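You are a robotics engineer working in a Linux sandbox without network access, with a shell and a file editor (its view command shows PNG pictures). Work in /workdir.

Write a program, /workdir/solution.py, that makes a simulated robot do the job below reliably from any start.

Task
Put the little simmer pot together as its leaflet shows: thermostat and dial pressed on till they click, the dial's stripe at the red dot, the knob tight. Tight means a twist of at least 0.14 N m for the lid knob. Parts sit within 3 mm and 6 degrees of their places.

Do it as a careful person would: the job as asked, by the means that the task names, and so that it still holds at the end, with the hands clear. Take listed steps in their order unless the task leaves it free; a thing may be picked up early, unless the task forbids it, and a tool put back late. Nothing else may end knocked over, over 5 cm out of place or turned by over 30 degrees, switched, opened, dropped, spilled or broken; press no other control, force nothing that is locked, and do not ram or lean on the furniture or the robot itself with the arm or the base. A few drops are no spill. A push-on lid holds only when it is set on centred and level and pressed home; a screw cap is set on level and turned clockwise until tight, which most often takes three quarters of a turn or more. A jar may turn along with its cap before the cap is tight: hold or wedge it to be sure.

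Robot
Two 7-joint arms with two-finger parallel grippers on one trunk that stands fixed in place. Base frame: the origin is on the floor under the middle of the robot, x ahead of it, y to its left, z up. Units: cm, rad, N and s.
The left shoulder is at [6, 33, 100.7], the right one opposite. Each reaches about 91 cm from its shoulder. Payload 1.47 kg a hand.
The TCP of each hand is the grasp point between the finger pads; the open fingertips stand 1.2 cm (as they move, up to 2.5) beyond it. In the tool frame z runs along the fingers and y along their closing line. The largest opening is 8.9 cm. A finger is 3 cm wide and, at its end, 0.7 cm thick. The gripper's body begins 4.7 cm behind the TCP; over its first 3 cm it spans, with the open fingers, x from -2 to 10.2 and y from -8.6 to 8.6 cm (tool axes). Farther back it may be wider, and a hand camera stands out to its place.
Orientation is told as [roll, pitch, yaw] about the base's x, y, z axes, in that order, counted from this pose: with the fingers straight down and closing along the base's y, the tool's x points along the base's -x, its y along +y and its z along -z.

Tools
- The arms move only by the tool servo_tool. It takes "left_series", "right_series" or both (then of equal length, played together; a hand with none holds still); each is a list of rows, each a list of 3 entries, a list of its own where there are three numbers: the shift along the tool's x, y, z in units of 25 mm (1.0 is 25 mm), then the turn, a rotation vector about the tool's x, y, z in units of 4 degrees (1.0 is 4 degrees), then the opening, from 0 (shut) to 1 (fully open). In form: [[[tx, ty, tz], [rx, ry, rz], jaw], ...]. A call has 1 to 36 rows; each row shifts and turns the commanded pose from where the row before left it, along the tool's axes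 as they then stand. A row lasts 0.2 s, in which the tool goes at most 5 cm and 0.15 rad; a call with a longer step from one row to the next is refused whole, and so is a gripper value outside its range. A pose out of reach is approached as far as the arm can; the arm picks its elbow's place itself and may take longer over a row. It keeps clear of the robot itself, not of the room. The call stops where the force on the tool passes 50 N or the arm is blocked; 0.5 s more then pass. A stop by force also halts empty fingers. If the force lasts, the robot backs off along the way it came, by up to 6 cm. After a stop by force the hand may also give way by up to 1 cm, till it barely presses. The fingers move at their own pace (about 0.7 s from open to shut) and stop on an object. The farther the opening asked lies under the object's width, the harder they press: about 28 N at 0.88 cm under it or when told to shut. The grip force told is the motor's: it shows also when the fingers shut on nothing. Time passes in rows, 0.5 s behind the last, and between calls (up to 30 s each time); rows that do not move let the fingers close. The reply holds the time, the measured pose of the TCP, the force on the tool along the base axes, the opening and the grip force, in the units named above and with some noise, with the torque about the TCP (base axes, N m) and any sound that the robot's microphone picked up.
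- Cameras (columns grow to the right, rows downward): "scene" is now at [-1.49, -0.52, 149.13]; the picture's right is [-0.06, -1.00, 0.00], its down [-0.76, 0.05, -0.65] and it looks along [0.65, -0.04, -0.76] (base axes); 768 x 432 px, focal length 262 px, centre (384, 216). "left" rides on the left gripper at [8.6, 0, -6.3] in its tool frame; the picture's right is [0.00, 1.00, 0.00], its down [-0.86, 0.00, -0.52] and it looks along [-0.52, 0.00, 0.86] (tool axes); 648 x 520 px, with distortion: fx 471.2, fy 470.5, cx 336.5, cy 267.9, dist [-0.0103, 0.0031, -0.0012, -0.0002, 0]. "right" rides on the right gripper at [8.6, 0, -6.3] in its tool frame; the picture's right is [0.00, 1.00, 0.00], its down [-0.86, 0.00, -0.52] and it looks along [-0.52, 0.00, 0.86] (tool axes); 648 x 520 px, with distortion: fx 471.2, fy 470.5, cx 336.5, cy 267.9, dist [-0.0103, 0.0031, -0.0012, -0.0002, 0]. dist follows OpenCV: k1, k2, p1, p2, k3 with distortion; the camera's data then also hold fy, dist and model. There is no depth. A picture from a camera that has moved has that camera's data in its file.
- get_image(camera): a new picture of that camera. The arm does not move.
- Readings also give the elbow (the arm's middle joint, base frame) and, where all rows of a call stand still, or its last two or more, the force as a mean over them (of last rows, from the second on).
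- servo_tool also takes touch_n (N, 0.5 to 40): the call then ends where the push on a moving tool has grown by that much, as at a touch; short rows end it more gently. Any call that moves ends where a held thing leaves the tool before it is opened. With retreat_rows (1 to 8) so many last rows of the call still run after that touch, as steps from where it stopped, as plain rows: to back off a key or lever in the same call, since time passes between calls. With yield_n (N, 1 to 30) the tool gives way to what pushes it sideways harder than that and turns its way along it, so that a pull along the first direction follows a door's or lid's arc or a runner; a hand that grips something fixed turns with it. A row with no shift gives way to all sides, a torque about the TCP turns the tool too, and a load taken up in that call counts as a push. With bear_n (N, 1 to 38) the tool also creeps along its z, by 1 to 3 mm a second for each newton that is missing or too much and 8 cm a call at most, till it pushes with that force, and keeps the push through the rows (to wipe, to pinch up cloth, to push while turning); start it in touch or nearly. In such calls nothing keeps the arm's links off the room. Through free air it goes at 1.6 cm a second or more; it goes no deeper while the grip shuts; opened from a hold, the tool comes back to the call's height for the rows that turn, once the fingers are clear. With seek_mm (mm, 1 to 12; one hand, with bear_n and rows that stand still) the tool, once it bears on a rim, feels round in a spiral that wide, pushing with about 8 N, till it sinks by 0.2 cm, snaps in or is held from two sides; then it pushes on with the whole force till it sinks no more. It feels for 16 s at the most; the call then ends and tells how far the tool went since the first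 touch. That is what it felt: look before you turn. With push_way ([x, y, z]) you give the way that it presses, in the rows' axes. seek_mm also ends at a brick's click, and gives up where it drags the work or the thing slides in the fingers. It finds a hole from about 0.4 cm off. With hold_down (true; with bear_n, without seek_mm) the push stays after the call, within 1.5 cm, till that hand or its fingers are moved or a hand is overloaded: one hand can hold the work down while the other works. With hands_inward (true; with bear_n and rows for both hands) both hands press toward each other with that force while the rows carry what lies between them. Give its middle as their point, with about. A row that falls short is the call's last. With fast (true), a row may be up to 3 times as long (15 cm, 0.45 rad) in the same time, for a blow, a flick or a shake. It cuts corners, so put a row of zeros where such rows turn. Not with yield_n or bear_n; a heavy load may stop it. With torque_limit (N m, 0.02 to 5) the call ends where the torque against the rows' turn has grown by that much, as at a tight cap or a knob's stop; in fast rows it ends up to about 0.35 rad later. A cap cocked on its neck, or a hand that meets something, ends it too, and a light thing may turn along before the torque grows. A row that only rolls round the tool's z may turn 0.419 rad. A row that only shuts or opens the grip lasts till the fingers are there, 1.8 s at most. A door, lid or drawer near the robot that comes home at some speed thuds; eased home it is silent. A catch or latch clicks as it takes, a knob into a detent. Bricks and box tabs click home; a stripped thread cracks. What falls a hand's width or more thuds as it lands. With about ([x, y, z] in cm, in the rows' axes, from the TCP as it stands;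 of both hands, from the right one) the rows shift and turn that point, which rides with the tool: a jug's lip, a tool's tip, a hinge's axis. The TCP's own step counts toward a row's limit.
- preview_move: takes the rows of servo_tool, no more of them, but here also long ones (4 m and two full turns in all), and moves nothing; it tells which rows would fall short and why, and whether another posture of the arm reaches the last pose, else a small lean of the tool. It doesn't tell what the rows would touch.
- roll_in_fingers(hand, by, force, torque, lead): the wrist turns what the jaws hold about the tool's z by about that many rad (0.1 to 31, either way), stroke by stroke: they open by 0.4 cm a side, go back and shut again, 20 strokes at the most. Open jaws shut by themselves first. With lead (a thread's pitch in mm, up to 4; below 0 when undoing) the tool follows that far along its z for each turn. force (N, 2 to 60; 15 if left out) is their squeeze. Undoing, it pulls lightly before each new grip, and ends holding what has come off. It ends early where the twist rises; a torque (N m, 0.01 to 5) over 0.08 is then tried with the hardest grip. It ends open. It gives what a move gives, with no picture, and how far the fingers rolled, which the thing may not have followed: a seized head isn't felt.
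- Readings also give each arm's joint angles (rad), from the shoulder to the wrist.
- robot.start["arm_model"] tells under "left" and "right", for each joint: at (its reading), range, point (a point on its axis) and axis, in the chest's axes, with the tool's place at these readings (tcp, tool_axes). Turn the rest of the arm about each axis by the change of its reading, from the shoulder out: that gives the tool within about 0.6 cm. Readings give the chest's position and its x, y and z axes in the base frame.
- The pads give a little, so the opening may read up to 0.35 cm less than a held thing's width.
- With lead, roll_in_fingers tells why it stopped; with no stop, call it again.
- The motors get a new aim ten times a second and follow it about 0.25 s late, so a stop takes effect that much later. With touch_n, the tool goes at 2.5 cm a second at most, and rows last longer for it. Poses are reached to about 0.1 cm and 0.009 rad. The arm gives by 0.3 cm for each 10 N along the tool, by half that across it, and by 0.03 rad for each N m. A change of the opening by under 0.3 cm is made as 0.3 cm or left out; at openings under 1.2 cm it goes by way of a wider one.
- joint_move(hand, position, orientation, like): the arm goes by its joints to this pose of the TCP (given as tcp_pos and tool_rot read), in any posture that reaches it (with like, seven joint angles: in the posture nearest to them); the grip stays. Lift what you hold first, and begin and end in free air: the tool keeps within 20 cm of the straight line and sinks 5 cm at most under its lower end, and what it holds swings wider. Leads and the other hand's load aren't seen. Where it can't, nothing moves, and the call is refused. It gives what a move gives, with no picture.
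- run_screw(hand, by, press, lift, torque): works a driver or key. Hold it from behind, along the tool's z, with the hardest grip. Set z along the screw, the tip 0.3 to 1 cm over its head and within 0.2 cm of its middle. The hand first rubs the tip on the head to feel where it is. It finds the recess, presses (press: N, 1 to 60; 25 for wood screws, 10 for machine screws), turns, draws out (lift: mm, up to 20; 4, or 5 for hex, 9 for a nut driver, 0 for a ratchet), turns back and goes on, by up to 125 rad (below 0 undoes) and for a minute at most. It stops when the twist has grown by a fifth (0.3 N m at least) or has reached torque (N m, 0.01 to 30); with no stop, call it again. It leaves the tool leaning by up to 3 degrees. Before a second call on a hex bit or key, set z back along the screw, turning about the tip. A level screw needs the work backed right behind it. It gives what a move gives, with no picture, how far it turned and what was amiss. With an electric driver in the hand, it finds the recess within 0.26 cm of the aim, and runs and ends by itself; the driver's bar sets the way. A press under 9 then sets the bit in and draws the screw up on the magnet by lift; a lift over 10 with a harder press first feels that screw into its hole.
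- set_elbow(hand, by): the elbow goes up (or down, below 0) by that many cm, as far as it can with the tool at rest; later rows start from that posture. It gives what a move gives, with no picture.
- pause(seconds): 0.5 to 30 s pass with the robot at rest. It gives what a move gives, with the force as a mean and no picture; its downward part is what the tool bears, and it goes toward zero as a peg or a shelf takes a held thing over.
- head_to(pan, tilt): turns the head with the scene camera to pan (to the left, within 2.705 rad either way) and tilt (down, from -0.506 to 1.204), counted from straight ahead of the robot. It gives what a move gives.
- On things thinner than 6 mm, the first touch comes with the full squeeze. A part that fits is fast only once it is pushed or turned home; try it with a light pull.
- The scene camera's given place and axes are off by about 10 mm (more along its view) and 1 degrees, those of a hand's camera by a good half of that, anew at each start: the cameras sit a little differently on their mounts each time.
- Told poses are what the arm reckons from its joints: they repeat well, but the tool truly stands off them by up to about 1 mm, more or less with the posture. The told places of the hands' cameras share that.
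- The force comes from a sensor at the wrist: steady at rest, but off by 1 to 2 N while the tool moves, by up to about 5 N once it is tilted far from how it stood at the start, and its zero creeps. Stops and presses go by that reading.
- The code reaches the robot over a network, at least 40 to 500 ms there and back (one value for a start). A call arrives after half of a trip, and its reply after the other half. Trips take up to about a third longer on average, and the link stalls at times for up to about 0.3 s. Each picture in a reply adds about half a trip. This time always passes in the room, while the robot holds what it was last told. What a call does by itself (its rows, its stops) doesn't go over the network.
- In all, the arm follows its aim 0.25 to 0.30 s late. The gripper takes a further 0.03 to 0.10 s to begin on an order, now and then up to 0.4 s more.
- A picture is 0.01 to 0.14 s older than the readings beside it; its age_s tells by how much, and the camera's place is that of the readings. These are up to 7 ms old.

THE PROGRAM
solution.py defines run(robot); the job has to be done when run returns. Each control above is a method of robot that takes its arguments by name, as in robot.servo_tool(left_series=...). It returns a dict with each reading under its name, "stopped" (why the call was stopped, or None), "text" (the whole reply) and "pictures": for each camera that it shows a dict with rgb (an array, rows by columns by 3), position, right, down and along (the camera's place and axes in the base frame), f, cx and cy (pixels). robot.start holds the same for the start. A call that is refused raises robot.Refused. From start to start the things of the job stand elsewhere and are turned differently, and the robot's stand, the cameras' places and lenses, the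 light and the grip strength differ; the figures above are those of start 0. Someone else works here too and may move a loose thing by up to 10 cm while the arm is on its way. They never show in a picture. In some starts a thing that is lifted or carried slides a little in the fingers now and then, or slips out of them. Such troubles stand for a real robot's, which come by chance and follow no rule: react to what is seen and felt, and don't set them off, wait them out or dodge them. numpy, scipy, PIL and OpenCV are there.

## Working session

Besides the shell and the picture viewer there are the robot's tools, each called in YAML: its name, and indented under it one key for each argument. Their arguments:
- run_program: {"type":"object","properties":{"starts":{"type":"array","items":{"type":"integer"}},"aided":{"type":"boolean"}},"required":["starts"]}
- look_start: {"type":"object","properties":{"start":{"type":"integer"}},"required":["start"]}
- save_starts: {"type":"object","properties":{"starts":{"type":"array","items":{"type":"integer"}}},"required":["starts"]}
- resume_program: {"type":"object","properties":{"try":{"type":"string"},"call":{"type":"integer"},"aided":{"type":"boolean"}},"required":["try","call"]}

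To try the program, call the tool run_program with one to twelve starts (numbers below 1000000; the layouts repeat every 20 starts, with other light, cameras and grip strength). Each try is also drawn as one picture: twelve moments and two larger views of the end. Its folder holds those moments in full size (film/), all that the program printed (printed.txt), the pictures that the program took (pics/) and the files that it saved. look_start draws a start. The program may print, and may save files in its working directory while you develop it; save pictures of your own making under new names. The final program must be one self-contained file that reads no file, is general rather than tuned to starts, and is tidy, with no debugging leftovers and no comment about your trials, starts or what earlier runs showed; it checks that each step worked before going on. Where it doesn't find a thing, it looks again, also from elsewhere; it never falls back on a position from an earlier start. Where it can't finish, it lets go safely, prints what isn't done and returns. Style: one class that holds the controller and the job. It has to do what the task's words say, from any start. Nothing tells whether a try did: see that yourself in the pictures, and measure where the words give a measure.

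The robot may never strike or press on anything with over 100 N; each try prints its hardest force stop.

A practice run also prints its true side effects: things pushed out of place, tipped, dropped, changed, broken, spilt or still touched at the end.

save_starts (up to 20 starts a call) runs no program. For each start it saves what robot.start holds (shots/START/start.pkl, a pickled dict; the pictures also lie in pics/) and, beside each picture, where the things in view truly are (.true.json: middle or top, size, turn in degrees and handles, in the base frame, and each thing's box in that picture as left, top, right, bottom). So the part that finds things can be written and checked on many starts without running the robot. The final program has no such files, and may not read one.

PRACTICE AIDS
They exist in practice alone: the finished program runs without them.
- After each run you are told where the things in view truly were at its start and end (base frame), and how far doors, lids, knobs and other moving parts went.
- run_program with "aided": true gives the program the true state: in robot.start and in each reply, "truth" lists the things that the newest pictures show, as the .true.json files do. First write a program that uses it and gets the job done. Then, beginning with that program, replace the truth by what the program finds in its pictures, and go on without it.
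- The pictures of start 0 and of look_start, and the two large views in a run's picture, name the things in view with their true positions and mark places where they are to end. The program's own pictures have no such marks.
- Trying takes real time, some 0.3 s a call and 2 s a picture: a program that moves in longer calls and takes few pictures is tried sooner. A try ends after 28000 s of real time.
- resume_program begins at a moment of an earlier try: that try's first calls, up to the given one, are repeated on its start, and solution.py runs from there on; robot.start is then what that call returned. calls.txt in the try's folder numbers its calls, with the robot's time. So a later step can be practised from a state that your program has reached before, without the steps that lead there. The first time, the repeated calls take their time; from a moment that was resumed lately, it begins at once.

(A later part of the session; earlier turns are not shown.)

```bash
cd /workdir && cat src/d_arm.py && sed -n 1,330p src/e_job.py
```

```text
# ----------------------------------------------------------------------------------------------- arms

SIDES = {'right': -1, 'left': 1}
FLIP = np.diag([-1.0, 1, -1, 1])
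FULLY_OPEN = 8.9
CAMERA, SIGHT = np.array((-8.615, 0, 6.3)), np.array((0.517, 0, -0.856))
JOINT_LOW, JOINT_HIGH = np.array((-2.9, -1.9, -1, 0.3, -2.2, 0.3, -2.8)), np.array((2.9, 1.9, 1, 3.0, 2.2, 2.9, 2.8))
LONGEST_REACH = 63.3


def make_arm(start, hand):
    model, chest = start['arm_model'][hand], frame(start['chest position'])
    chest[:3, :3] = np.array(start['chest axes']).T
    tool = frame(model['tcp'])
    tool[:3, :3] = np.array(model['tool_axes']).T
    points = apply(chest, model['point'])
    return Record(side=SIDES[hand], joints=np.array(model['at']), points=points, shoulder=points[0],
                  axes=np.array(model['axis']) @ chest[:3, :3].T, pose=chest @ tool @ FLIP)


def arm_at(arm, joints):
    """The hand's pose at these joint angles, and a point and the axis of each joint."""
    moved, points, axes = np.eye(4), [], []
    for point, axis, angle in zip(arm.points, arm.axes, joints - arm.joints):
        points.append(apply(moved, point))
        axes.append(moved[:3, :3] @ axis)
        turn = nudge((*point, *axis * angle))
        turn[:3, 3] -= turn[:3, :3] @ point
        moved = moved @ turn
    return moved @ arm.pose, np.array(points), np.array(axes)


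def bearing(arm, point):
    return np.arctan2(point[1] - arm.shoulder[1], point[0] - arm.shoulder[0])


def stretch(arm, pose):
    """About how far the wrist is from the shoulder, and how far it is rolled, with the hand at a pose."""
    x, y, z = apply(inv(pose), arm.shoulder)
    return np.hypot(np.hypot(x, y) - 7.6, z - 24.7), arm.side * np.arctan2(-y, x)


def posture(arm, pose):
    """Joint angles for a pose with the elbow above the arm's line, or None."""
    length, roll = stretch(arm, pose)
    if length > LONGEST_REACH + 1:
        return None
    joints = np.array((-arm.side * bearing(arm, pose[:3, 3]), 0.1, 0, 1.7, 0, 1.3, roll))
    for _ in range(40):
        reached, points, axes = arm_at(arm, joints)
        miss = np.r_[pose[:3, 3] - reached[:3, 3], 30 * turn_of(pose @ inv(reached))]
        if abs(miss).max() < 0.05:
            joints[6] = wrap(joints[6])
            inside = (joints > JOINT_LOW).all() and (joints < JOINT_HIGH).all()
            return joints if inside and norm(points[5] - arm.shoulder) < LONGEST_REACH else None
        slopes = np.c_[np.cross(axes, reached[:3, 3] - points), 30 * axes].T * (np.arange(7) != 2)
        change = np.linalg.solve(slopes.T @ slopes + 0.3 * np.eye(7), slopes.T @ miss)
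        joints += change / max(1, abs(change).max() / 0.4)
    return None


def swing(start, end):
    return np.linspace(start, end, int(abs(end - start).max() / 0.12) + 2)


def arm_balls(arm, joints):
    """Balls (middle, radius) that hold the forearm, which bulges to its right, and the wrist."""
    pose, points, axes = arm_at(arm, joints)
    elbow, wrist = points[3], points[5]
    right = -axes[3] * np.sign(axes[3] @ np.cross((0, 0, 1), wrist - arm.shoulder))
    middles = [elbow + 6.1 * right, (elbow + wrist) / 2 + 4.9 * right, elbow, (elbow + wrist) / 2, wrist,
               *apply(pose, [(0, 0, 17), (0, 0, 24)])]
    return np.c_[middles, (7, 7, 7, 7, 7, 5, 5.5)]


def aimed_at(point, span, yaw, pitch):
    """The pose of a hand whose camera looks at the point from that far."""
    return frame(point, yaw, pitch) @ frame(-CAMERA - span * SIGHT)


def told_offset(views):
    """The small and mostly level shift between the frames in which a hand and its camera are told."""
    slopes = np.vstack([np.c_[np.eye(3), view.hand[:3, :3]] for view in views] + [np.eye(6)[2]])
    gaps = np.concatenate([(view.hand - view.told)[:3, 3] for view in views] + [[0.03]])
    return np.linalg.lstsq(slopes, gaps, rcond=None)[0][:3]


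def fingertips_on(point, yaw, pitch, width):
    """The pose of a hand whose lowest fingertip edge has its middle at the point."""
    return frame(point, yaw, pitch) @ frame((-1.5 * np.sign(pitch), 0, fingertip(width)))


def arm_solids(arm, pose, width):
    """A hand and its arm as obstacles."""
    tubes = [tube(radius, z - radius, z + radius, at=(x, y)) for x, y, z, radius in arm_balls(arm, posture(arm, pose))]
    return [(hand_solids(width), pose), (np.array(tubes), np.eye(4))]


def rows_along(start, legs, jaw):
    """Rows for servo_tool that go straight to each (pose, longest shift of a row) in turn."""
    rows = []
    for goal, stride in legs:
        whole = inv(start) @ goal
        count = int(max(norm(whole[:3, 3]) / stride, norm(turn_of(whole)) / 0.1)) + 1
        poses = [between(start, goal, k / count) @ FLIP for k in range(count + 1)]
        for move in (inv(a) @ b for a, b in zip(poses, poses[1:])):
            rows.append([(move[:3, 3] / 2.5).tolist(), (turn_of(move) / np.radians(4)).tolist(), jaw])
        start = goal
    return rows


# ------------------------------------------------------------------------------------------------ job

TABLE_HEIGHT = 74.0
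TRIES = 8
TIGHT, TIGHT_ENOUGH = 0.2, 0.165
KNOB_HOME, LID_PLAY = 3.68, 0.1
GIVE = np.array((0.015, 0.015, 0.028))
HOST_SLACK = (0.2, 0.2, 0.03, 0.001, 0.001, 0.012)


class Setback(Exception):
    """A move or a step went wrong in a way that another try may mend."""


def thing_at(kind, pose, score):
    return Record(kind=kind, part=SHAPES[kind], pose=pose, score=score, fitted=False, level=0.0)


def ways_to_hold(thing, rest):
    """The ways in which either hand can hold a thing that rests like that."""
    return [Record(thing=thing, hand=hand, grip=grip, width=width, cost=cost)
            for grip, width, cost in grips_of(thing.kind, rest) for hand in SIDES]


def nearest_turn(seat, pose, period):
    """The seat, turned as near to the pose as the part's symmetry allows."""
    angle = wrap(heading(pose) - heading(seat))
    return seat @ frame(yaw=angle - wrap(angle, period) if period else angle)


class PotBuilder:
    def __init__(self, robot):
        self.robot, self.now = robot, robot.start
        self.arms = {hand: make_arm(robot.start, hand) for hand in SIDES}
        self.cameras = {hand: Record(mount=np.eye(4), offset=np.zeros(3), cast=(0, 0)) for hand in SIDES}
        self.hand, self.jaws, self.held = 'left', dict.fromkeys(SIDES, FULLY_OPEN), None
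        self.table, self.area, self.leaflet = TABLE_HEIGHT, np.array((20, 100, -47.5, 47.5)), frame((200, 0, 0))
        self.things, self.base, self.efforts, self.parked, self.sounds = [], None, {}, False, []
        self.chance, self.setbacks, self.bracing = np.random.default_rng(0), 0, []

    # ------------------------------------------------------------------------------------- controller

    def call(self, control, **arguments):
        """Runs a control and returns why it stopped, if it did."""
        try:
            self.now = getattr(self.robot, control)(**arguments)
        except self.robot.Refused as refusal:
            raise Setback(f'{control} was refused: {refusal}') from refusal
        self.sounds += re.findall('snap|pop', str(self.now.get('heard')))
        return self.now['stopped']

    def reading(self, name):
        return np.array(self.now[f'{self.hand}_{name}'])

    def pose(self):
        return frame(self.reading('tcp_pos'), *self.reading('tool_rot')[::-1])

    def servo(self, legs, **options):
        rows = rows_along(self.pose(), legs, self.jaws[self.hand] / FULLY_OPEN)
        for first in range(0, len(rows), 36):
            if stopped := self.call('servo_tool', **{f'{self.hand}_series': rows[first:first + 36]}, **options):
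                return stopped
        return None

    def glide(self, goal, stride=2.5):
        if stopped := self.servo([(goal, stride)]):
            raise Setback(stopped)

    def settle(self, goal):
        """Glides to a pose and takes out what is left of the error."""
        for _ in range(3):
            self.glide(goal, 1.0)
            miss = inv(self.pose()) @ goal
            if norm(miss[:3, 3]) < 0.03 and norm(turn_of(miss)) < 0.004:
                break

    def lower(self, goal, slow, touch):
        """Goes down to the goal, slowly over the last cm of it, and tells whether a touch ended the move."""
        start = self.pose()
        share = 1 - slow / max(norm(goal[:3, 3] - start[:3, 3]), 0.01)
        legs = [(between(start, goal, share), 0.7)] if share > 0 else []
        return bool(self.servo(legs + [(goal, 0.15)], touch_n=touch))

    def press(self, force):
        """Shifts the hand so that the force on it comes nearer to the one given."""
        self.glide(shifted(self.pose(), *np.clip((self.reading('force') - force) * GIVE, -0.25, 0.25)), 0.15)

    def bear(self, hand, force):
        """Has either hand keep up a force, as a stop of the other one may have eased it."""
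        working, self.hand = self.hand, hand
        try:
            for _ in range(6):
                if norm(self.reading('force') - force) > 2.5:
                    self.press(force)
        finally:
            self.hand = working

    def twist_about(self, axis):
        """The torque on the hand about an upright axis."""
        return (self.reading('ft_torque') + np.cross((self.pose() - axis)[:3, 3], self.reading('force')) / 100)[2]

    def set_jaw(self, width):
        self.jaws[self.hand] = min(width, FULLY_OPEN)
        self.call('servo_tool', **{f'{self.hand}_series': [[[0, 0, 0], [0, 0, 0], self.jaws[self.hand] / FULLY_OPEN]]})

    def rise(self, z=None):
        pose = self.pose()
        z = self.carry_height(pose, self.held and self.held.part, self.held and pose @ self.hold) if z is None else z
        if z > pose[2, 3] + 0.3:
            self.glide(shifted(pose, z=z - pose[2, 3]), 2.0)

    def travel(self, goal):
        """Lifts the hand clear and goes through free air to a pose."""
        arm, here = self.arms[self.hand], self.pose()
        if apart(goal, here) < 8 and norm(turn_of(inv(here) @ goal)) < 0.6 and self.clear_between(here, goal):
            return self.glide(goal)
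        self.rise()
        for joints in self.route(goal):
            pose = arm_at(arm, joints)[0]
            try:
                stopped = self.call('joint_move', hand=self.hand, position=pose[:3, 3].tolist(), like=joints.tolist(),
                                    orientation=Rotation.from_matrix(pose[:3, :3]).as_euler('xyz').tolist())
            except Setback:
                stopped = self.servo([(arm_at(arm, each)[0], 4) for each in swing(self.reading('joint angles'), joints)])
            if stopped:
                raise Setback(stopped)

    def park(self):
        self.travel(frame((33, 31 * SIDES[self.hand], self.table + 40), pi))

    def use(self, hand):
        if hand != self.hand:
            self.park()
            self.hand, self.parked = hand, True

    # --------------------------------------------------------------------------------------- planning

    def bodies(self, *but):
        return [(thing.part.solids, thing.pose) for thing in self.things
                if not any(thing is other for other in (self.held, *but))]

    def room(self, hand):
        """The leaflet, the wall at the table's right edge, the counter at its left, and the other arm."""
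        right, left = self.area[2:]
        others = [box(-50, 200, right - 50, right + 0.3, -99, 200), box(-50, 200, left - 0.3, left + 50, -99, 27)]
        others += [box(-20, 44, -23 * SIDES[hand], -50 * SIDES[hand], 37, 90)] * (self.parked and not self.bracing)
        return [(LEAFLET, self.leaflet), (np.array(others), frame((0, 0, self.table))), *self.bracing]

    def gap(self, hand, balls, *but):
        """How near balls (middle, radius) come to the room and the things."""
        least = 3.0
        for solids, pose in self.room(hand) + self.bodies(*but):
            points = apply(inv(pose), balls[:, :3])
            near = distance(bounds(solids), points) - balls[:, 3] < least
            if near.any():
                least = min(least, (distance(solids, points[near]) - balls[near, 3]).min())
        return least

    def clearance(self, hand, pose, width, *but, joints=None, load=()):
        """How near an arm comes to anything with its hand at a pose; below zero also where it is out of reach."""
        arm, points = self.arms[hand], apply(pose, np.vstack([hand_points(round(width, 1)), *load]))
        if points[:, 2].min() < self.table + 0.2 or (joints is None and (joints := posture(arm, pose)) is None):
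            return -9.0
        balls = arm_balls(arm, joints)
        over_table = (balls[:, 2] - balls[:, 3]).min() - self.table
        return min(over_table, self.gap(hand, np.vstack([np.c_[points, np.zeros(len(points))], balls]), *but))

    def moving_clearance(self, pose, joints=None):
        load = [apply(self.hold, self.held.part.edges[::3, :3])] if self.held else []
        return self.clearance(self.hand, pose, float(self.reading('width')), joints=joints, load=load)

    def clear_between(self, here, goal):
        rolls = [stretch(self.arms[self.hand], pose)[1] for pose in (here, goal)]
        return np.ptp(rolls) < 1 and all(self.moving_clearance(between(here, goal, k / 5)) > 0.25 for k in range(6))

    def route(self, goal):
        """Postures on a way to the goal, by a detour where the direct swing would pass too near a thing."""
        arm, start = self.arms[self.hand], self.reading('joint angles')
        end = posture(arm, goal)
        if end is None:
            raise Setback('a pose is out of reach')

        def gap_along(*postures):
            return min(self.moving_clearance(arm_at(arm, joints)[0], joints)
                       for a, b in zip(postures, postures[1:]) for joints in swing(a, b))

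        def detours():
            yield [end]
            for up, back, across in sorted(product((2, 8, 14), (0, 8, -8, 16), (0, 8, -8, 16)), key=norm):
                for shares in ((0.5,), (0.1, 0.9)):
                    poses = [arm_at(arm, start + share * (end - start))[0] for share in shares]
                    vias = [posture(arm, shifted(pose, -back, -arm.side * across, up)) for pose in poses]
                    if all(via is not None for via in vias):
                        yield [*vias, end]

        enough, widest, best = min(1.5, gap_along(start, start), gap_along(end, end)) - 0.2, -np.inf, None
        for route in detours():
            if (gap := gap_along(start, *route)) > widest:
                widest, best = gap, route
            if widest > enough:
                break
        if widest < min(enough, 0):
            raise Setback('no clear way for the arm')
        return best

    def carry_height(self, pose, part=None, part_pose=None):
        """The height of the TCP at which the hand and the part in it pass over all things."""
        lowest = apply(pose, hand_points(2.0))[:, 2].min()
        if part:
            lowest = min(lowest, apply(part_pose, part.solids[:, [1, 2, 5]])[:, 2].min() - 1)
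        top = max([thing.pose[2, 3] + thing.part.height for thing in self.things] + [self.table + 10.5])
        return top + 1.7 + pose[2, 3] - lowest

    def above(self, pose, part, part_pose):
        return shifted(pose, z=self.carry_height(pose, part, part_pose) - pose[2, 3])

    def strain(self, hand, pose):
        """A quick measure of how awkward a pose is."""
        length, roll = stretch(self.arms[hand], shifted(pose, z=7))
        across = max(-SIDES[hand] * pose[1, 3] - 12, 0)
        return (2 * tilt(pose) + tilt(pose) ** 2 + 0.2 * max(length - 57, 25 - length, 0) + 0.01 * length + max(abs(roll) - 2.1, 0)
                + 0.1 * across)

    def effort(self, way, rest):
        """What it costs to hold a thing that way where it rests at a pose, infinite where that is not possible."""
        hand, thing, pose, opening = way.hand, way.thing, rest @ way.grip, way.width + SPARE_OPENING
        key = (hand, id(thing), way.width, *pose.round(2).ravel())
        if key not in self.efforts:
            gap = self.clearance(hand, pose, opening, thing)
            possible = gap > 0.25 and self.clearance(hand, self.above(pose, thing.part, rest), opening, thing) > 0.25
            self.efforts[key] = self.strain(hand, pose) + 1.5 * max(1.2 - gap, 0) if possible else np.inf
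        return self.efforts[key]

    def plan(self, things, targets):
        """A good way to take one of the things to one of the target poses, or None."""
        here, ways, plans, self.efforts = self.pose(), [], [], {}
        for thing in things:
            rest = rest_of(thing)
            for spin in TURNS[::2] if rest == ON_TOP else [0]:
                for way in ways_to_hold(thing, rest):
                    way.start = thing.pose @ frame(yaw=spin)
                    ways.append(way)
        for way in ways:
            pick = way.start @ way.grip
            way.cost += 0.15 * abs(wrap(heading(pick) - heading(here))) if way.hand == self.hand else 0.6
            way.cost += self.setbacks * self.chance.uniform(0, 0.3) + 0.02 * apart(pick, targets[0])
            way.rank = way.cost + self.strain(way.hand, pick) + min(
                self.strain(way.hand, target @ way.grip) for target in targets[::len(targets) // 13 + 1])
        for way in sorted(ways, key=lambda each: each.rank):
            way.cost += self.effort(way, way.start)
            if way.cost < np.inf:
                costs = [self.effort(way, target) + 0.1 * abs(wrap(heading(target) - heading(way.start)))
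                         for target in targets]
                way.cost, way.target = way.cost + min(costs), targets[np.argmin(costs)]
                plans += [way] * bool(way.cost < np.inf)
            if len(plans) > 25:
                break
        return min(plans, key=lambda each: each.cost, default=None)

    def stopovers(self, thing, rest, goals):
        """Clear places on the table from which a thing that rests like that can go to one of the goals."""
        self.efforts, lying = {}, resting(thing.kind, *rest)
        ways = [way for way in ways_to_hold(thing, rest) if any(self.effort(way, goal) < 5 for goal in goals)]
        places = [spot @ frame(yaw=yaw) for spot in self.free_spots(thing) for yaw in TURNS[::2]]
        return [place for place in places if any(self.effort(way, place @ lying) < 4.5 for way in ways)]

    def free_spots(self, thing):
        """Clear places on the table near the pot, the handiest first."""
        spots = []
        for ahead, aside in product(range(-21, 7, 3), range(-36, 37, 3)):
            spot = frame(self.base.pose[:3, 3] + (ahead, aside, 0))
            gap = min(distance(bounds(solids), apply(inv(pose), spot[None, :3, 3]))[0]
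                      for solids, pose in self.bodies(thing) + [(LEAFLET, self.leaflet)]) - thing.part.radius
            if gap > 1.5 and spot[0, 3] - thing.part.radius > max(self.area[0] + 5, 32):
                spots.append((0.3 * apart(spot, thing.pose) + apart(spot, self.base.pose) - 4 * min(gap, 5), spot))
        chosen = []
        for _, spot in sorted(spots, key=lambda pair: pair[0]):
            chosen += [spot] * all(apart(spot, other) > 7 for other in chosen)
        return chosen[:7]

    # ----------------------------------------------------------------------------------------- seeing

    def look(self):
        picture = self.robot.get_image(camera=self.hand)['pictures'][self.hand]
        return correct(make_view(picture, self.pose(), float(self.reading('width'))), self.cameras[self.hand])

    def look_at(self, point, span, yaw, pitch):
        """Takes a picture of a point from the free pose that comes nearest to the one asked for."""
        back = np.array((*polar(-1, bearing(self.arms[self.hand], point)), 0))
        changes = product((0, 1, -1, 2, -2, 4, -4), (0, 1, -1, 2, -2), (0, 1, -1, 2, 3, 5), (0, 1, 2))
        for turn, lean, draw, nearer in sorted(changes, key=norm):
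            pose = aimed_at(point + 3.5 * draw * back, span * (1 - 0.1 * nearer), yaw + 0.25 * turn, pitch + 0.15 * lean)
            pose = shifted(pose, z=max(self.carry_height(pose) - pose[2, 3], 0))
            if self.moving_clearance(pose) > 1:
                self.travel(pose)
                return self.look()
        raise Setback('no place to look from')

    def loose(self, kind):
        return [thing for thing in self.things if thing.kind == kind and not thing.fitted]

    def fitted(self, kind):
        return next((thing for thing in self.things if thing.kind == kind and thing.fitted), None)

    def missing(self):
        return [kind for kind in SHAPES if COUNTS[kind] > sum(thing.kind == kind and thing.score > 0 for thing in self.things)]

    def lying_at(self, kind, place, rest, yaw=0.0):
        return frame((*place[:2], self.table), yaw) @ resting(kind, *rest)

    def judge(self, view, kind, pose, reach, blockers, turn_known=False):
        """Fits a part that lies near the pose; its score is zero where it is not there."""
        part = SHAPES[kind]
        pose, score = settle_on_edges(view, part, pose, reach, blockers, turn_known)
        coloured = tint_share(view, part, pose, blockers) > 0.25
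        if kind == 'thermostat' and tilt(pose) < 1:
            coloured = tint_share(view, part, pose, blockers, (0.6, part.height)) < 0.5
        return pose, score if score > part.least and coloured else 0.0

    def finds(self, view, kind, rest):
        """The things of a kind that the view shows resting like that."""
        part, by_rims = SHAPES[kind], rest == UPRIGHT and len(SHAPES[kind].rims) > 0
        large = [thing for thing in self.things if thing.fitted or thing.part.radius > 2 * part.radius]
        blockers = [(LEAFLET, self.leaflet)] + [(thing.part.solids, thing.pose) for thing in large]
        places = candidates(view, part, self.table + (part.rim_z if by_rims else 1.2), self.area, by_rims)
        guesses = [thing_at(kind, self.lying_at(kind, place, rest), 0) for place in places[:30]]
        if rest != UPRIGHT:
            sure = [thing for thing in self.things if thing.score > (0 if thing.part.radius > 3 else 0.7)]
```

```bash
cd /workdir && sed -n 330,640p src/e_job.py
```

```text
            sure = [thing for thing in self.things if thing.score > (0 if thing.part.radius > 3 else 0.7)]
            guesses = [guess for guess in guesses if not any(overlap(guess, thing) for thing in sure)
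                       and sight_share(view, part, guess.pose, blockers) > 0.6][:4]
        for guess in guesses[:3 if part.radius > 3 else 7]:
            guess.pose, guess.score = self.judge(view, kind, guess.pose, 0.4 if by_rims else 0.9, blockers)
            if guess.score and sight_share(view, part, guess.pose, blockers) > 0.6:
                yield guess

    def detect(self, view, kinds):
        """Adds what the view shows of these kinds; where finds overlap or are too many, the clearest stay."""
        cases = [(kind, rest) for kind in kinds for rest in SHAPES[kind].rests]
        for kind, rest in sorted(cases, key=lambda case: (case[1], -SHAPES[case[0]].radius)):
            things, kept = [*self.things, *self.finds(view, kind, rest)], []
            for thing in sorted(things, key=lambda each: (not each.fitted, -each.score)):
                wanted = sum(other.kind == thing.kind for other in kept) < COUNTS[thing.kind]
                if thing.fitted or (wanted and not any(overlap(thing, other) for other in kept)):
                    kept.append(thing)
            self.things = kept

    def observe(self, view, wanted=None):
        """Brings the loose things up to date with a view, and looks in it for any that are missing.
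        Of the wanted thing, neither the turn nor the way it rests is taken for granted."""
        for thing in self.things:
            blockers = self.bodies(thing) + [(LEAFLET, self.leaflet)]
            share = sight_share(view, thing.part, thing.pose, blockers)
            if not thing.fitted and share > (0.3 if thing is wanted else 0.85):
                fits = [self.judge(view, thing.kind, thing.pose, 1.0, blockers, True)]
                for rest in thing.part.rests * (thing is wanted):
                    pose = self.lying_at(thing.kind, middle_of(thing.part, thing.pose), rest)
                    fits.append(self.judge(view, thing.kind, pose, 1.0, blockers))
                pose, thing.score = max(fits, key=lambda pair: pair[1] + 0.04 * (pair is fits[0] and pair[1] > 0))
                thing.pose = pose if thing.score else thing.pose
        self.detect(view, self.missing())

    def search_for(self, kinds, near):
        """Looks over the table, from near a place outward and from two sides, till none of these is missing."""
        x, y, _ = self.base.pose[:3, 3]
        spots = [np.array((x + ahead, y + aside, self.table)) for ahead in (-12, 8) for aside in (-36, -13, 13, 36)]
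        spots = [near] + sorted(spots, key=lambda spot: norm(spot - near) + 25 * ((spot[1] - y) * (near[1] - y) < 0))
        for turn, spot in product((2.2, 4.2), spots):
            if not set(kinds) & set(self.missing()):
                return
            with suppress(Setback):
                self.use('left' if spot[1] > y else 'right')
                self.observe(self.look_at(spot, 38, bearing(self.arms[self.hand], spot) + SIDES[self.hand] * turn, 0.3))

    def find_base(self):
        part, side = SHAPES['base'], SIDES[self.hand]
        for x, y in ((54, 0), (64, -8), (44, -8), (64, 12), (44, 12)):
            self.travel(frame((x - 2, y + 2 * side, self.table + 38), side * pi / 2, 0.45))
            view = self.look()
            for place in candidates(view, part, self.table + part.rim_z, (30, 90, -35, 35), True)[:4]:
                pose, score = settle_roughly(view, part, frame((*place, self.table)), 0.5, False)
                if score > part.least:
                    return thing_at('base', frame((*pose[:2, 3], self.table), heading(pose)), score), view
        raise Setback('the base was not found')

    def calibrate_camera(self):
        """Learns from looks at the base how this hand's camera sits and how it renders grey."""
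        base, side, views, poses = self.base, SIDES[self.hand], [], []
        point = apply(base.pose, (-1, 0, 3))
        wishes = [(0.6, 0, 27), (2.2, 0.1, 30), (3.6, 0.5, 24), (5.4, 0, 24), (4.4, 0.2, 28), (3, 0.4, 28), (1.4, 0.2, 25)]
        for turn, pitch, span in wishes:
            view = self.look_at(point, span, bearing(self.arms[self.hand], point) + side * turn, pitch)
            pose, score = settle_roughly(view, base.part, base.pose, 2.5, True)
            if score > base.part.least:
                views, poses = views + [view], poses + [pose]
            if len(views) >= 4:
                pose, mount, error = calibrate(views, base.part, poses)
                if error < 0.45:
                    patch = apply(pose, ring(*base.part.patch)[:, :3])
                    cast = np.median([sample(hue_of(view), project(view, patch)[None])[0] for view in views], (0, 1))
                    offset = told_offset(views)
                    self.cameras[self.hand] = Record(mount=mount, offset=offset, cast=cast)
                    base.pose, self.table = shifted(pose, *offset), pose[2, 3] + offset[2]
                    return views
        raise Setback('the camera could not be calibrated')

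    def survey(self):
        """Finds the base, calibrates both cameras on it, then maps the table and all that lies on it."""
        self.use('right')
        self.base, first = self.find_base()
        self.base.fitted, self.things = True, [self.base]
        x, y, _ = self.base.pose[:3, 3]
        self.area, self.leaflet = np.array((x - 25, x + 35, y - 47.5, y + 47.5)), frame((x + 10, y, self.table))
        close, wide = [], []
        for hand, side in SIDES.items():
            self.use(hand)
            close += [correct(view, self.cameras[hand]) for view in self.calibrate_camera()]
            for aside, pitch in ((10, 0.4), (37, 0.2)):
                wide.append(self.look_at(np.array((x - 3, y + side * aside, self.table)), 47, side * pi / 2, pitch))
        wide.append(correct(first, self.cameras['right']))
        self.area, self.leaflet = map_table(close + wide, self.base.pose)
        for view in wide:
            self.detect(view, [kind for kind in SHAPES if COUNTS[kind]])
        for view in close:
            self.detect(view, self.missing())
        self.search_for(self.missing(), self.base.pose[:3, 3])

    # --------------------------------------------------------------------------------------- handling

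    def take(self, things, targets):
        """Picks one of the things up in a way that suits a target; returns that way, or None if there is none."""
        way = self.plan(things, targets)
        for _ in range(5):
            if way is None:
                return None
            thing, pick, up = way.thing, way.start @ way.grip, way.start[2, :3]
            self.use(way.hand)
            self.observe(self.look_at(middle_of(thing.part, thing.pose), 19 + 1.2 * thing.part.radius, heading(pick),
                                      max(-np.arcsin(pick[2, 0]), 0)), thing)
            things = [each for each in self.loose(thing.kind)
                      if each.score and apart(each.pose, thing.pose) < 12 and each.pose[2, :3] @ up > 0.9]
            if not things:
                raise Setback(f'the {thing.kind} does not lie as it was seen')
            seen = any(each is thing for each in things)
            way = self.plan([thing] if seen else things, targets)
            if seen and way and way.hand == self.hand:
                thing.pose = way.start
                self.grasp(way)
                self.glide(shifted(self.pose(), z=1), 0.4)
                self.rise()
                self.check_grip()
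                return way
        raise Setback(f'the {thing.kind} was not seen steadily')

    def grasp(self, way):
        """Shuts the fingers on a thing and sees how it sits in them."""
        thing, pick = way.thing, way.thing.pose @ way.grip
        self.set_jaw(way.width + SPARE_OPENING)
        self.travel(self.above(pick, None, None))
        if self.lower(pick, 0.5, 4):
            raise Setback(f'the fingers met something on their way to the {thing.kind}')
        self.settle(pick)
        self.set_jaw(0)
        self.held, self.hold, self.width = thing, inv(self.pose()) @ thing.pose, way.width
        self.check_grip()
        self.measure_hold(self.look(), (0.15, 0.08, 0.02, 0.02, 0.01, 0.1), frame(apply(self.pose(), PADS), heading(pick)))

    def check_grip(self):
        if not -min(0.45, self.width / 2) < self.reading('width') - self.width < 0.6:
            raise Setback(f'the {self.held.kind} is not in the fingers as it should be')

    def carry(self, target):
        """Brings the held thing high over a pose."""
        self.travel(self.above(target @ inv(self.hold), self.held.part, target))
        self.check_grip()

    def measure_hold(self, view, slack, pivot):
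        pose, score = fit_freely(view, self.held.part, view.hand @ self.hold, slack, pivot)
        if score < 0.25:
            raise Setback(f'the {self.held.kind} is not seen in the fingers')
        self.hold = inv(view.hand) @ pose
        return score

    def measure_host(self, view, host):
        """Brings the pose of a fitted part, and of all that sits on it, up to date; tells how clearly it was seen."""
        blockers = self.bodies(host) + self.bracing
        if self.held:
            blockers.append((self.held.part.solids, view.hand @ self.hold))
        pose = frame((*host.pose[:2, 3], self.table + host.level), heading(host.pose))
        pose, score = fit_freely(view, host.part, pose, HOST_SLACK, frame(pose[:3, 3]), blockers)
        if score > 0.35:
            self.move_pot(host, frame(pose[:3, 3], heading(pose) if host.part.period else heading(host.pose)))
        return score

    def move_pot(self, host, pose):
        """Moves a fitted part and all that was fitted after it."""
        move, kinds = pose @ inv(host.pose), list(SHAPES)
        for thing in self.things:
            if thing.fitted and kinds.index(thing.kind) >= kinds.index(host.kind):
                thing.pose = move @ thing.pose

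    def find_pot(self):
        """Looks for the pot anew, in case someone has moved it."""
        base, (x, y, _) = self.base, self.base.pose[:3, 3]
        top = self.fitted('crock') or self.fitted('shell') or base
        view = self.look_at(middle_of(top.part, top.pose), 38, bearing(self.arms[self.hand], (x, y)) + SIDES[self.hand] * 2, 0.2)
        places = candidates(view, top.part, top.pose[2, 3] + top.part.rim_z, (x - 13, x + 13, y - 13, y + 13), True)[:3]
        finds = []
        for place in places:
            shift = frame((place[0] - x, place[1] - y, 0))
            blockers = [(thing.part.solids, shift @ thing.pose) for thing in self.things if thing.fitted and thing is not base]
            finds.append(settle_on_edges(view, base.part, shift @ base.pose, 0.6, blockers))
        pose, score = max(finds, key=lambda pair: pair[1], default=(None, 0))
        if score > base.part.least:
            self.move_pot(base, pose)
        self.observe(view)

    def release(self):
        thing, self.held = self.held, None
        thing.pose = self.pose() @ self.hold
        self.set_jaw(self.width + SPARE_OPENING)
        self.glide(shifted(self.pose(), z=2), 0.7)
        self.rise()

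    def set_down(self, target):
        self.carry(target)
        thing, goal = self.held, target @ inv(self.hold)
        self.lower(shifted(goal, z=-0.2), 1.0, 3)
        self.release()
        rest = rest_of(thing)
        thing.pose = self.lying_at(thing.kind, middle_of(thing.part, target), rest,
                                   heading(target @ inv(resting(thing.kind, *rest))))

    def move(self, thing, targets):
        """Moves a thing to one of the poses on the table, and tells whether there was a way to."""
        if way := targets and self.take([thing], targets):
            self.set_down(way.target)
        return bool(way)

    def stage(self, thing, seats):
        """Tips a thing a quarter turn nearer to upright, or else moves it to a handier place; tells whether it did."""
        rest, goals = rest_of(thing), seats
        for pitch in (0, pi / 2)[:round(rest[0] / (pi / 2))]:
            goals = [place @ resting(thing.kind, pitch + share * thing.part.lean, rest[1])
                     for place in self.stopovers(thing, (pitch, rest[1]), goals) for share in (0, 0.5, 1)]
        return rest != UPRIGHT and self.move(thing, goals) or self.move(
            thing, [place @ resting(thing.kind, *rest) for place in self.stopovers(thing, rest, goals)])

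    def make_room(self, thing):
        """Moves a near neighbour away from a thing, and tells whether it did."""
        def gap(other):
            return apart(other.pose, thing.pose) - other.part.radius

        others = [other for other in self.things if other is not thing and other.score and not other.fitted]
        return any(self.move(other, [spot @ frame(yaw=yaw) @ resting(other.kind, *rest_of(other))
                                     for spot in self.free_spots(other) for yaw in TURNS[::3]
                                     if apart(spot, thing.pose) > other.part.radius + 10])
                   for other in sorted(others, key=gap) if gap(other) < 8)

    def fetch(self, step, host):
        """Takes a part of the step's kind in a way that suits its seat."""
        period = SHAPES[step.kind].period
        seats = [host.pose @ step.seat @ frame(yaw=yaw) for yaw in (np.arange(0, 6.2, period) if period else TURNS)]
        for _ in range(8):
            if not any(thing.score for thing in self.loose(step.kind)):
                self.search_for([step.kind], (self.loose(step.kind) or [host])[0].pose[:3, 3])
            things = [thing for thing in self.loose(step.kind) if thing.score]
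            if not things:
                raise Setback(f'no {step.kind} was found')
            upright = [thing for thing in things if rest_of(thing) == UPRIGHT]
            if upright and (way := self.take(upright, seats)):
                return way
            if not (any(self.stage(thing, seats) for thing in things) or self.make_room(things[0])):
                break
        raise Setback(f'no way to bring the {step.kind} to its place')

    def sink(self, seat):
        """Lowers the held part and tells whether it came down to its seat."""
        self.lower(shifted(seat, z=-0.45) @ inv(self.hold), 2.0, 4)
        return (self.pose() @ self.hold)[2, 3] < seat[2, 3] + 0.3

    def rub(self, seat, radius):
        """Rubs the held part lightly round a small circle, twisting it to and fro; tells whether it sank."""
        top = self.pose()[2, 3]
        for half in (0, pi):
            level = shifted(seat, z=(self.pose() @ self.hold - seat)[2, 3])
            poses = [shifted(level, *polar(radius, angle)) @ frame(yaw=radius / 8 * np.sin(3 * angle))
                     for angle in half + np.linspace(0, pi, int(radius * 30) + 6)]
            self.servo([(pose @ inv(self.hold), 0.2) for pose in poses], bear_n=2.5,
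                       push_way=apply(FLIP, -self.pose()[2, :3]).tolist())
            if self.pose()[2, 3] < top - 0.25:
                return True
        return False

    def feel_in(self, seat):
        """Brings the held part down to its seat, feeling for the way where it comes to rest too high."""
        if self.sink(seat):
            return True
        for radius in (0.05, 0.1, 0.16, 0.22):
            if self.rub(seat, radius):
                found = self.pose() @ self.hold
                if self.sink(frame((*found[:2, 3], seat[2, 3]), heading(found))):
                    return True
        return False

    def insert(self, step, host, target):
        """Lines the held part up over its seat, as one picture shows both, and lowers it there."""
        part = self.held.part
        self.carry(target)
        for _ in range(3):
            self.glide(shifted(target, z=step.depth + 1.2) @ inv(self.hold), 1.5)
            self.check_grip()
            view = self.look()
            self.measure_hold(view, part.play, frame(apply(view.hand, PADS), heading(view.hand)))
            if self.measure_host(view, host) < 0.3 and not self.setbacks:
                raise Setback('the pot is not seen where it stood')
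            target = nearest_turn(host.pose @ step.seat, view.hand @ self.hold, part.period)
            self.settle(shifted(target, z=step.depth + 0.3) @ inv(self.hold))
            if self.feel_in(target):
                return
            self.glide(shifted(self.pose(), z=1), 0.5)
        raise Setback(f'the {step.kind} does not go down to its place')

    def inspect(self, step, thing):
        """Looks at a part that was let go on the pot; returns its seat and whether it sits there."""
        part, host, hand = thing.part, self.fitted(step.host), self.pose()
        slack = (0.2, 0.2, 0.08, 0.04, 0.04, 0.05 if part.radius < 3 else 0.02)
        for turn in (0, 0.8, -0.8):
            view = self.look_at(middle_of(part, thing.pose), 15 + 1.5 * part.radius, heading(hand) + turn,
                                max(-np.arcsin(hand[2, 0]), 0))
            self.measure_host(view, host)
            seat = nearest_turn(host.pose @ step.seat, thing.pose, part.period)
            pose, thing.score = fit_freely(view, part, seat, slack, frame(middle_of(part, seat)), self.bodies(thing))
            if thing.score > 0.35:
                thing.pose, off = pose, inv(seat) @ pose
                level = tilt(off) < (0.15 if part.radius < 3 else 0.05) and off[2, 3] < 0.3
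                turned = part.period and abs(heading(off)) > 0.065
                return seat, level and not turned and norm(middle_of(part, off)[:2]) < 0.17
        thing.score = 0
```

```bash
cd /workdir && sed -n 640,860p src/e_job.py; cat hook.py build.py ed.py show.sh
```

```text
        thing.score = 0
        raise Setback(f'the {thing.kind} is not seen in its place')

    def adjust(self, way, seat):
        """Takes hold of a part that sits a little off, and slides it to its seat."""
        self.grasp(way)
        high = max((self.pose() @ self.hold)[2, 3] - seat[2, 3], 0)
        self.servo([(shifted(seat, z=high + 0.05) @ inv(self.hold), 0.1)], touch_n=6)
        self.feel_in(seat)
        self.release()

    # ------------------------------------------------------------------------------------------ steps

    def place(self, step):
        """Brings a part to its seat and sees that it sits there."""
        host = self.fitted(step.host)
        way = self.fetch(step, host)
        thing, self.sounds = way.thing, []
        self.insert(step, host, way.target)
        self.release()
        for tries_left in (3, 2, 1, 0):
            seat, seated = self.inspect(step, thing)
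            if seated:
                thing.pose = frame((*thing.pose[:2, 3], seat[2, 3]), heading(thing.pose))
                thing.fitted, thing.level = True, host.level + step.seat[2, 3]
                return
            if tries_left:
                self.adjust(way, seat)
        raise Setback(f'the {step.kind} does not stay in its place')

    def click(self, step):
        """Presses on a part with the shut fingers till it is heard to snap home."""
        thing = self.fitted(step.kind)
        if self.setbacks:
            self.inspect(step, thing)
        top = apply(thing.pose, (0, 0, thing.part.height))
        goals = [fingertips_on(top, yaw, pitch, 0) for yaw in TURNS for pitch in (0, 0.2, 0.4)]
        goals = [goal for goal in goals if self.clearance(self.hand, shifted(goal, z=0.5), 0, thing) > 0.8
                 and self.clearance(self.hand, self.above(goal, None, None), 0) > 0.8]
        if not goals:
            raise Setback(f'no way to press on the {thing.kind}')
        goal = min(goals, key=lambda each: self.strain(self.hand, each) + 0.2 * norm(turn_of(inv(self.pose()) @ each)))
        self.set_jaw(0)
        self.travel(self.above(goal, None, None))
        slack = self.reading('force')
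        self.lower(shifted(goal, z=-0.4), 1.0, 3)
        for force in (8, 13, 18, 22, 26, 30, 34, 38):
            if self.sounds[-1:] != ['snap']:
                self.press(slack + (0, 0, force))
        self.glide(shifted(self.pose(), z=3), 0.7)
        self.set_jaw(3)
        if self.sounds[-1:] != ['snap']:
            raise Setback(f'the {thing.kind} did not click')

    def longest_stroke(self, hand, knob):
        """How well a hand can turn the knob, and the poses of its stroke in clockwise order."""
        arm, strokes = self.arms[hand], [(-np.inf, [])]
        for grip, width, _ in grips_of(knob.kind, UPRIGHT):
            if abs(heading(grip)) < 0.01 and grip[2, 0] <= 0:
                run = []
                for pose in [frame(knob.pose[:3, 3], bearing(arm, knob.pose[:3, 3]) - yaw) @ grip for yaw in TURNS[1:]]:
                    free = abs(stretch(arm, pose)[1]) < 2.4 and all(
                        self.clearance(hand, shifted(pose, z=z), width + SPARE_OPENING, knob) > 0.8 for z in (0, 5))
                    run = (run + [pose])[-12:] if free else []
                    if len(run) > 4:
                        strokes.append((min(len(run), 8) + 0.1 * len(run) - 8 * tilt(grip), run))
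        return max(strokes, key=lambda pair: pair[0])

    def plan_screwing(self, knob, lid):
        """A hand and its pose to hold the lid still, and the other hand with its stroke."""
        plans, rim = [], apply(lid.pose, (0, 0, 0.93))
        poses = [fingertips_on(rim + (*polar(-3.5, yaw), 0), yaw, -lean, FULLY_OPEN)
                 for yaw in TURNS for lean in (1.1, 1.25, 1.4)]
        for holder, turner in (SIDES, reversed(SIDES)):
            free = [pose for pose in poses if self.clearance(holder, pose, FULLY_OPEN, lid) > 0.3
                    and self.clearance(holder, self.above(pose, None, None), FULLY_OPEN) > 1]
            for pose in sorted(free, key=lambda each: self.strain(holder, each) - 4 * tilt(each))[:8]:
                self.bracing = arm_solids(self.arms[holder], pose, FULLY_OPEN)
                worth, stroke = self.longest_stroke(turner, knob)
                worth += 4 * tilt(pose) - self.strain(holder, pose) + self.setbacks * self.chance.uniform()
                plans += [(worth, holder, pose, turner, stroke)] * bool(stroke)
                self.bracing = []
        if not plans:
            raise Setback('no way to turn the knob')
        return max(plans, key=lambda each: each[0])[1:]

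    def tighten(self, axis, slack):
        """Turns the gripped knob on by small steps and returns the second highest twist that it takes."""
        twists = [0, 0]
        while len(twists) < 9 and sorted(twists)[-2] < TIGHT:
            self.glide(axis @ frame(yaw=-0.035) @ inv(axis) @ self.pose())
            twists.append(self.twist_about(axis) - slack)
        return sorted(twists)[-2]

    def turn_knob(self, knob, stroke, hold_lid):
        """Turns the knob stroke by stroke, following it where it pushes sideways, till it is tight."""
        opening, axis, twist = 2 * knob.part.radius + SPARE_OPENING, frame(knob.pose[:3, 3]), 0
        stroke = [inv(axis) @ pose for pose in stroke]
        self.set_jaw(opening)
        self.travel(shifted(axis @ stroke[0], z=5))
        self.measure_host(self.look(), self.fitted('lid'))
        axis = frame(knob.pose[:3, 3])
        if self.lower(axis @ stroke[0], 0.5, 4):
            raise Setback('the fingers met something on their way to the knob')
        for _ in range(int(36 / (TURNS[1] * (len(stroke) - 2)))):
            hold_lid()
            self.settle(axis @ stroke[0])
            idle, slack = self.reading('force'), self.twist_about(axis)
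            self.set_jaw(0)
            if abs(self.reading('width') - 2 * knob.part.radius) > 0.5:
                raise Setback('the knob is not between the fingers')
            pushed = self.reading('force') - idle
            legs = [(shifted(axis @ pose, z=-0.006 * k), 1) for k, pose in enumerate(stroke[1:-1])]
            stopped = self.servo(legs, torque_limit=TIGHT)
            pushed += self.reading('force') - idle
            before, twist = twist, 0
            if stopped or self.twist_about(axis) - slack > 0.09:
                hold_lid()
                twist = self.tighten(axis, slack)
            self.set_jaw(opening)
            if twist > TIGHT or min(twist, before) > TIGHT_ENOUGH:
                return
            axis = shifted(axis, *np.clip(0.35 * pushed * GIVE, -0.1, 0.1)[:2])
            nearest = np.argmin([abs(wrap(heading(pose) - heading(self.pose()))) for pose in stroke])
            self.servo([(axis @ pose, 1) for pose in stroke[nearest::-1]])
        raise Setback('the knob does not get tight')

    def screw(self, step):
        """One hand presses on the lid's rim, on either side of the knob, while the other turns the knob."""
        knob, lid = self.fitted(step.kind), self.fitted(step.host)
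        holder, brace, turner, stroke = self.plan_screwing(knob, lid)
        self.use(holder)
        self.set_jaw(FULLY_OPEN)
        self.travel(self.above(brace, None, None))
        self.glide(shifted(brace, z=1.5), 1.5)
        force = self.reading('force') + (0, 0, 13)
        if not self.lower(shifted(brace, z=-0.6), 2.0, 3):
            raise Setback('the fingers did not meet the lid')
        self.bear(holder, force)
        self.hand, self.bracing = turner, arm_solids(self.arms[holder], brace, FULLY_OPEN)
        try:
            self.turn_knob(knob, stroke, partial(self.bear, holder, force))
        finally:
            self.set_jaw(2 * knob.part.radius + SPARE_OPENING)
            self.glide(shifted(self.pose(), z=4), 0.7)
            self.use(holder)
            self.bracing = []
            self.glide(shifted(self.pose(), z=2), 0.5)

    def centre(self, step):
        """Sees that turning the knob has left the crock in its place, or else draws it back by the knob."""
        crock, lid, knob = map(self.fitted, ('crock', 'lid', 'knob'))
        for play in (LID_PLAY, 0, 0, 0):
            seat, seated = self.inspect(step, crock)
            if seated:
                return
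            miss = (seat - crock.pose)[:2, 3]
            self.measure_host(self.look(), lid)
            knob.pose = frame(apply(lid.pose, (0, 0, KNOB_HOME)))
            if not (way := self.plan([knob], [knob.pose])):
                break
            self.use(way.hand)
            self.grasp(way)
            self.servo([(shifted(self.pose(), *miss * (1 + play / norm(miss))), 0.1)], touch_n=15)
            self.release()
        raise Setback('the crock is not in the middle of the shell')

    def recover(self):
        """Lets go safely, lifts the hand clear and makes sure of where the pot stands."""
        if thing := self.held:
            self.set_jaw(0)
            if self.reading('width') < min(self.width / 2, 0.5):
                thing.pose = frame((*(self.pose() @ self.hold)[:2, 3], self.table))
                thing.score, self.held = 0, None
            elif norm((self.pose() @ self.hold - thing.pose)[:3, 3]) < 0.7:
                self.release()
            else:
                self.put_away()
        self.rise()
        if self.base:
            self.find_pot()

    def put_away(self):
        """Sets the held thing on the table, back in its old place if it can."""
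        thing, way = self.held, Record(thing=self.held, hand=self.hand, grip=inv(self.hold), width=self.width)
        rest = resting(thing.kind, *rest_of(thing))
        targets = [spot @ frame(yaw=yaw) @ rest for spot in self.free_spots(thing) for yaw in TURNS]
        self.efforts = {}
        on_table = abs(thing.pose[2, 3] - self.table - rest[2, 3]) < 0.3
        self.set_down(thing.pose if on_table else min(targets, key=lambda each: self.effort(way, each)))

    def attempt(self, action, *arguments):
        """Runs an action, and again after each setback, a few times."""
        for self.setbacks in range(TRIES):
            try:
                return action(*arguments)
            except Setback as setback:
                print(setback)
                with suppress(Setback):
                    self.recover()
        raise Setback('too many setbacks')

    def build(self):
        tasks = [(name, step) for step in STEPS for name in ('place', step.finish) if name]
        tasks += [('centre', step) for step in STEPS if step.kind == 'crock']
        with suppress(Setback):
            self.attempt(self.survey)
            while tasks:
                self.attempt(getattr(self, tasks[0][0]), tasks[0][1])
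                tasks.pop(0)
        with suppress(Setback):
            self.park()
        if tasks:
            print('Not done:', ', '.join(f'{name} the {step.kind}' for name, step in tasks))


def run(robot):
    PotBuilder(robot).build()


# ---- development hooks
import pickle, time
np.set_printoptions(precision=2, suppress=True, linewidth=220)
def tpose(t):
    n=t['name'].split()[-1]; c=t['centre']; a=np.radians(t['yaw']); z=t['foot_top_z'][0]
    if n=='base': return n,frame((c[0]-2.9*np.sin(a),c[1]+2.9*np.cos(a),z),a+pi/2)
    if t['tilt']>135: return n,frame((c[0],c[1],z),a)
    if t['tilt']>45: return n,frame((c[0],c[1],z),a)@frame((-1.3,0,1),pitch=pi/2)
    return n,frame((c[0],c[1],z),a+{'dial':-pi/2,'shield':pi/2,'plate':pi/2}.get(n,0))
def six(p): return np.r_[p[:3,3],np.degrees(turn_of(p))]
class Spy:
    def __init__(s,robot): s.r=robot; s.start=robot.start; s.Refused=robot.Refused; s.pic=None; s.n=0
    def __getattr__(s,k):
        f=getattr(s.r,k)
        def g(**a):
            s.n+=1; out=f(**a)
            if k=='get_image': s.pic=out
            return out
        return g
class Dev(PotBuilder):
    shots=0
    def log(s,*a): print('[%d t%.0f]'%(s.robot.n,s.now['t']),*a,flush=True)
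    def call(s,control,**a):
        if s.now['t']>LIMIT: raise TimeoutError
        try: r=super().call(control,**a)
        except Setback as e: s.log('REFUSED',e,a.get('position'),a.get('like')); raise
        extra={k:v for k,v in s.now.items() if k not in s.robot.start and k not in('pictures','truth') and v}
        if (r and 'as much as was asked' not in r) or s.now.get('heard') or VERBOSE: s.log(control,'STOP '+r[:110] if r else '',six(s.pose()),'F',s.reading('force'),'w',s.reading('width'),'HEARD',s.now.get('heard'))
        return r
    def look(s):
        v=super().look(); s.shots+=1; v.n=s.shots; v.truth=[(*tpose(t),t) for t in s.robot.pic.get('truth') or []]
        pickle.dump(dict(pictures=s.robot.pic['pictures'],truth=s.robot.pic.get('truth'),last={k:x for k,x in s.now.items() if k!='pictures'},camera=s.cameras[s.hand],
            things=[(t.kind,t.pose,t.score,t.fitted,t is s.held) for t in s.things],hold=getattr(s,'hold',None),area=s.area,leaflet=s.leaflet,table=s.table,cameras=s.cameras,call=s.robot.n),open('im%03d_%s.pkl'%(s.shots,s.hand),'wb'))
        s.view=v; return v
    def err(s,kind,pose):
        T=[p for k,p,t in s.view.truth if k==kind]
        if not T: return ''
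        p=min(T,key=lambda p:apart(p,pose)); per=SHAPES[kind].period
        return 'err %s %.1f'%(pose[:3,3]-p[:3,3],np.degrees(wrap(heading(pose)-heading(p),per)) if per else 0)
    def survey(s):
        super().survey(); s.log('area',s.area,'leaflet',six(s.leaflet),'missing',s.missing(),[(h,six(c.mount),c.offset) for h,c in s.cameras.items()])
        s.log(' '.join('%s(%.0f,%.0f)%s%.2f'%(t.kind,*t.pose[:2,3],'L' if tilt(t.pose)>1 else '',t.score) for t in s.things))
    def plan(s,things,*a,**k):
        t0=time.time(); p=super().plan(things,*a,**k)
        s.log('plan',things[0].kind,p and (p.hand,'cost %.1f'%p.cost,'at',p.thing.pose[:2,3],'s%.2f'%p.thing.score,'yaw %.2f>%.2f tilt %.2f>%.2f'%(heading(p.start@p.grip),heading(p.target@p.grip),tilt(p.start@p.grip),tilt(p.target@p.grip)),s.err(p.thing.kind,p.thing.pose)),'%.1fs'%(time.time()-t0)); return p
    def measure_hold(s,view,*a):
        h=s.hold; r=super().measure_hold(view,*a); s.log('im',view.n,'hold',s.held.kind,r,'w',s.reading('width'),six(frame((0,0,1.6))@s.hold@inv(h)@frame((0,0,-1.6))),s.err(s.held.kind,s.pose()@s.hold)); return r
    def measure_host(s,view,host,*a):
        h=host.pose; r=super().measure_host(view,host,*a); s.log('im',view.n,'host',host.kind,r,six(inv(h)@host.pose),s.err(host.kind,host.pose)); return r
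    def lower(s,goal,slow,touch):
        r=super().lower(goal,slow,touch)
        if s.held: s.log('lowered',s.held.kind,'touch' if r else 'free','rel base',six(inv(s.base.pose)@s.pose()@s.hold),'F',s.reading('force'),'w',s.reading('width'))
        return r
    def inspect(s,step,thing):
        seat,ok=super().inspect(step,thing); o=inv(seat)@thing.pose; s.log('im',s.view.n,'inspect',thing.kind,'OK' if ok else 'BAD',thing.score,middle_of(thing.part,o)-(0,0,thing.part.height/2),six(o)[3:],s.err(thing.kind,thing.pose)); return seat,ok
    def rub(s,seat,radius):
        top=s.pose()[2,3]; r=super().rub(seat,radius); s.log('rub',radius,'dz %.2f'%(s.pose()[2,3]-top),six(inv(s.base.pose)@s.pose()@s.hold)[:3],'F',s.reading('force')); return r
    def state(s):
        return [(t['centre'][:2] if 'rock' in t['name'] else t['foot_top_z'][0],t['yaw']) for t in (s.robot.get_image(camera='scene').get('truth') or []) if t['name'].split()[-1] in('knob','lid','crock')]
    def bear(s,hand,force):
        f=np.array(s.now[hand+'_force']); n=s.robot.n; super().bear(hand,force)
        if s.robot.n>n: s.log('screw bear',f,'>',np.array(s.now[hand+'_force']),s.robot.n-n)
    def twist_about(s,axis):
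        r=super().twist_about(axis); s.tw=getattr(s,'tw',[])+[r]; return r
    def tighten(s,axis,slack):
        a=s.state(); s.log('screw before',np.array(s.tw),a); s.tw=[]; r=super().tighten(axis,slack); s.log('screw tighten',np.array(s.tw)-slack,'F',s.reading('force'),s.state()); s.tw=[]; return r
    def turn_knob(s,*a):
        s.tw=[]; s.log('screw start',s.state()); super().turn_knob(*a); s.log('screw end',s.state())
    def plan_screwing(s,*a):
        t0=time.time(); p=super().plan_screwing(*a); s.log('screwplan',p[0],'yaw %.2f tilt %.2f'%(heading(p[1]),tilt(p[1])),len(p[3]),'tilt %.2f'%tilt(p[3][0]),'%.1fs'%(time.time()-t0)); return p
VERBOSE=False; LIMIT=1250
def run(robot):
    d=Dev(Spy(robot))
    try: d.build()
    except TimeoutError: print('TIME GUARD')
    T=robot.get_image(camera='scene').get('truth') or []
    print('\n'*3+'END',[(t['name'].split()[-1],t['tilt']) for t in T if t['tilt']>1]); print(' '*2500)
import sys,glob
s=''.join(open(f).read() for f in sorted(glob.glob('/workdir/src/*.py')))
for f in sys.argv[1:]: s+=open(f).read()
compile(s,'solution.py','exec'); open('/workdir/solution.py','w').write(s); print(len(s.splitlines()),'lines')
def sub(f,a,b,n=1):
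    s=open(f).read(); assert s.count(a)>=1,(f,a); open(f,'w').write(s.replace(a,b,n))
def cut(f,a,b,new):
    s=open(f).read(); i=s.index(a); j=s.index(b,i); open(f,'w').write(s[:i]+new+s[j:])
J='src/e_job.py'; V='src/c_vision.py'; P='src/b_parts.py'; A='src/d_arm.py'; G='src/a_geom.py'
sed -e "s/{\"\(left\|right\) joints allow.*//" -e 's/the force on the tool changed by as much as was asked; the commanded pose now lies on the row.s line, as far along as the tool got/touch/' -e 's/; the commanded pose is now the measured one//' -e "s/array(//g; s/[',()]//g" -e 's/\(0\.[0-9][0-9]\)[0-9]\{6,\}/\1/g' -e 's/\[ */[/g; s/  */ /g; s/\([ []-\?\)0\./\1./g; s/^\[\([0-9]*\) t[0-9]*\]/\1/' $1/printed.txt | grep -v "STOP stopped in row [0-9]* [a-z]* hand: touch" | cut -c1-${2:-170}
```

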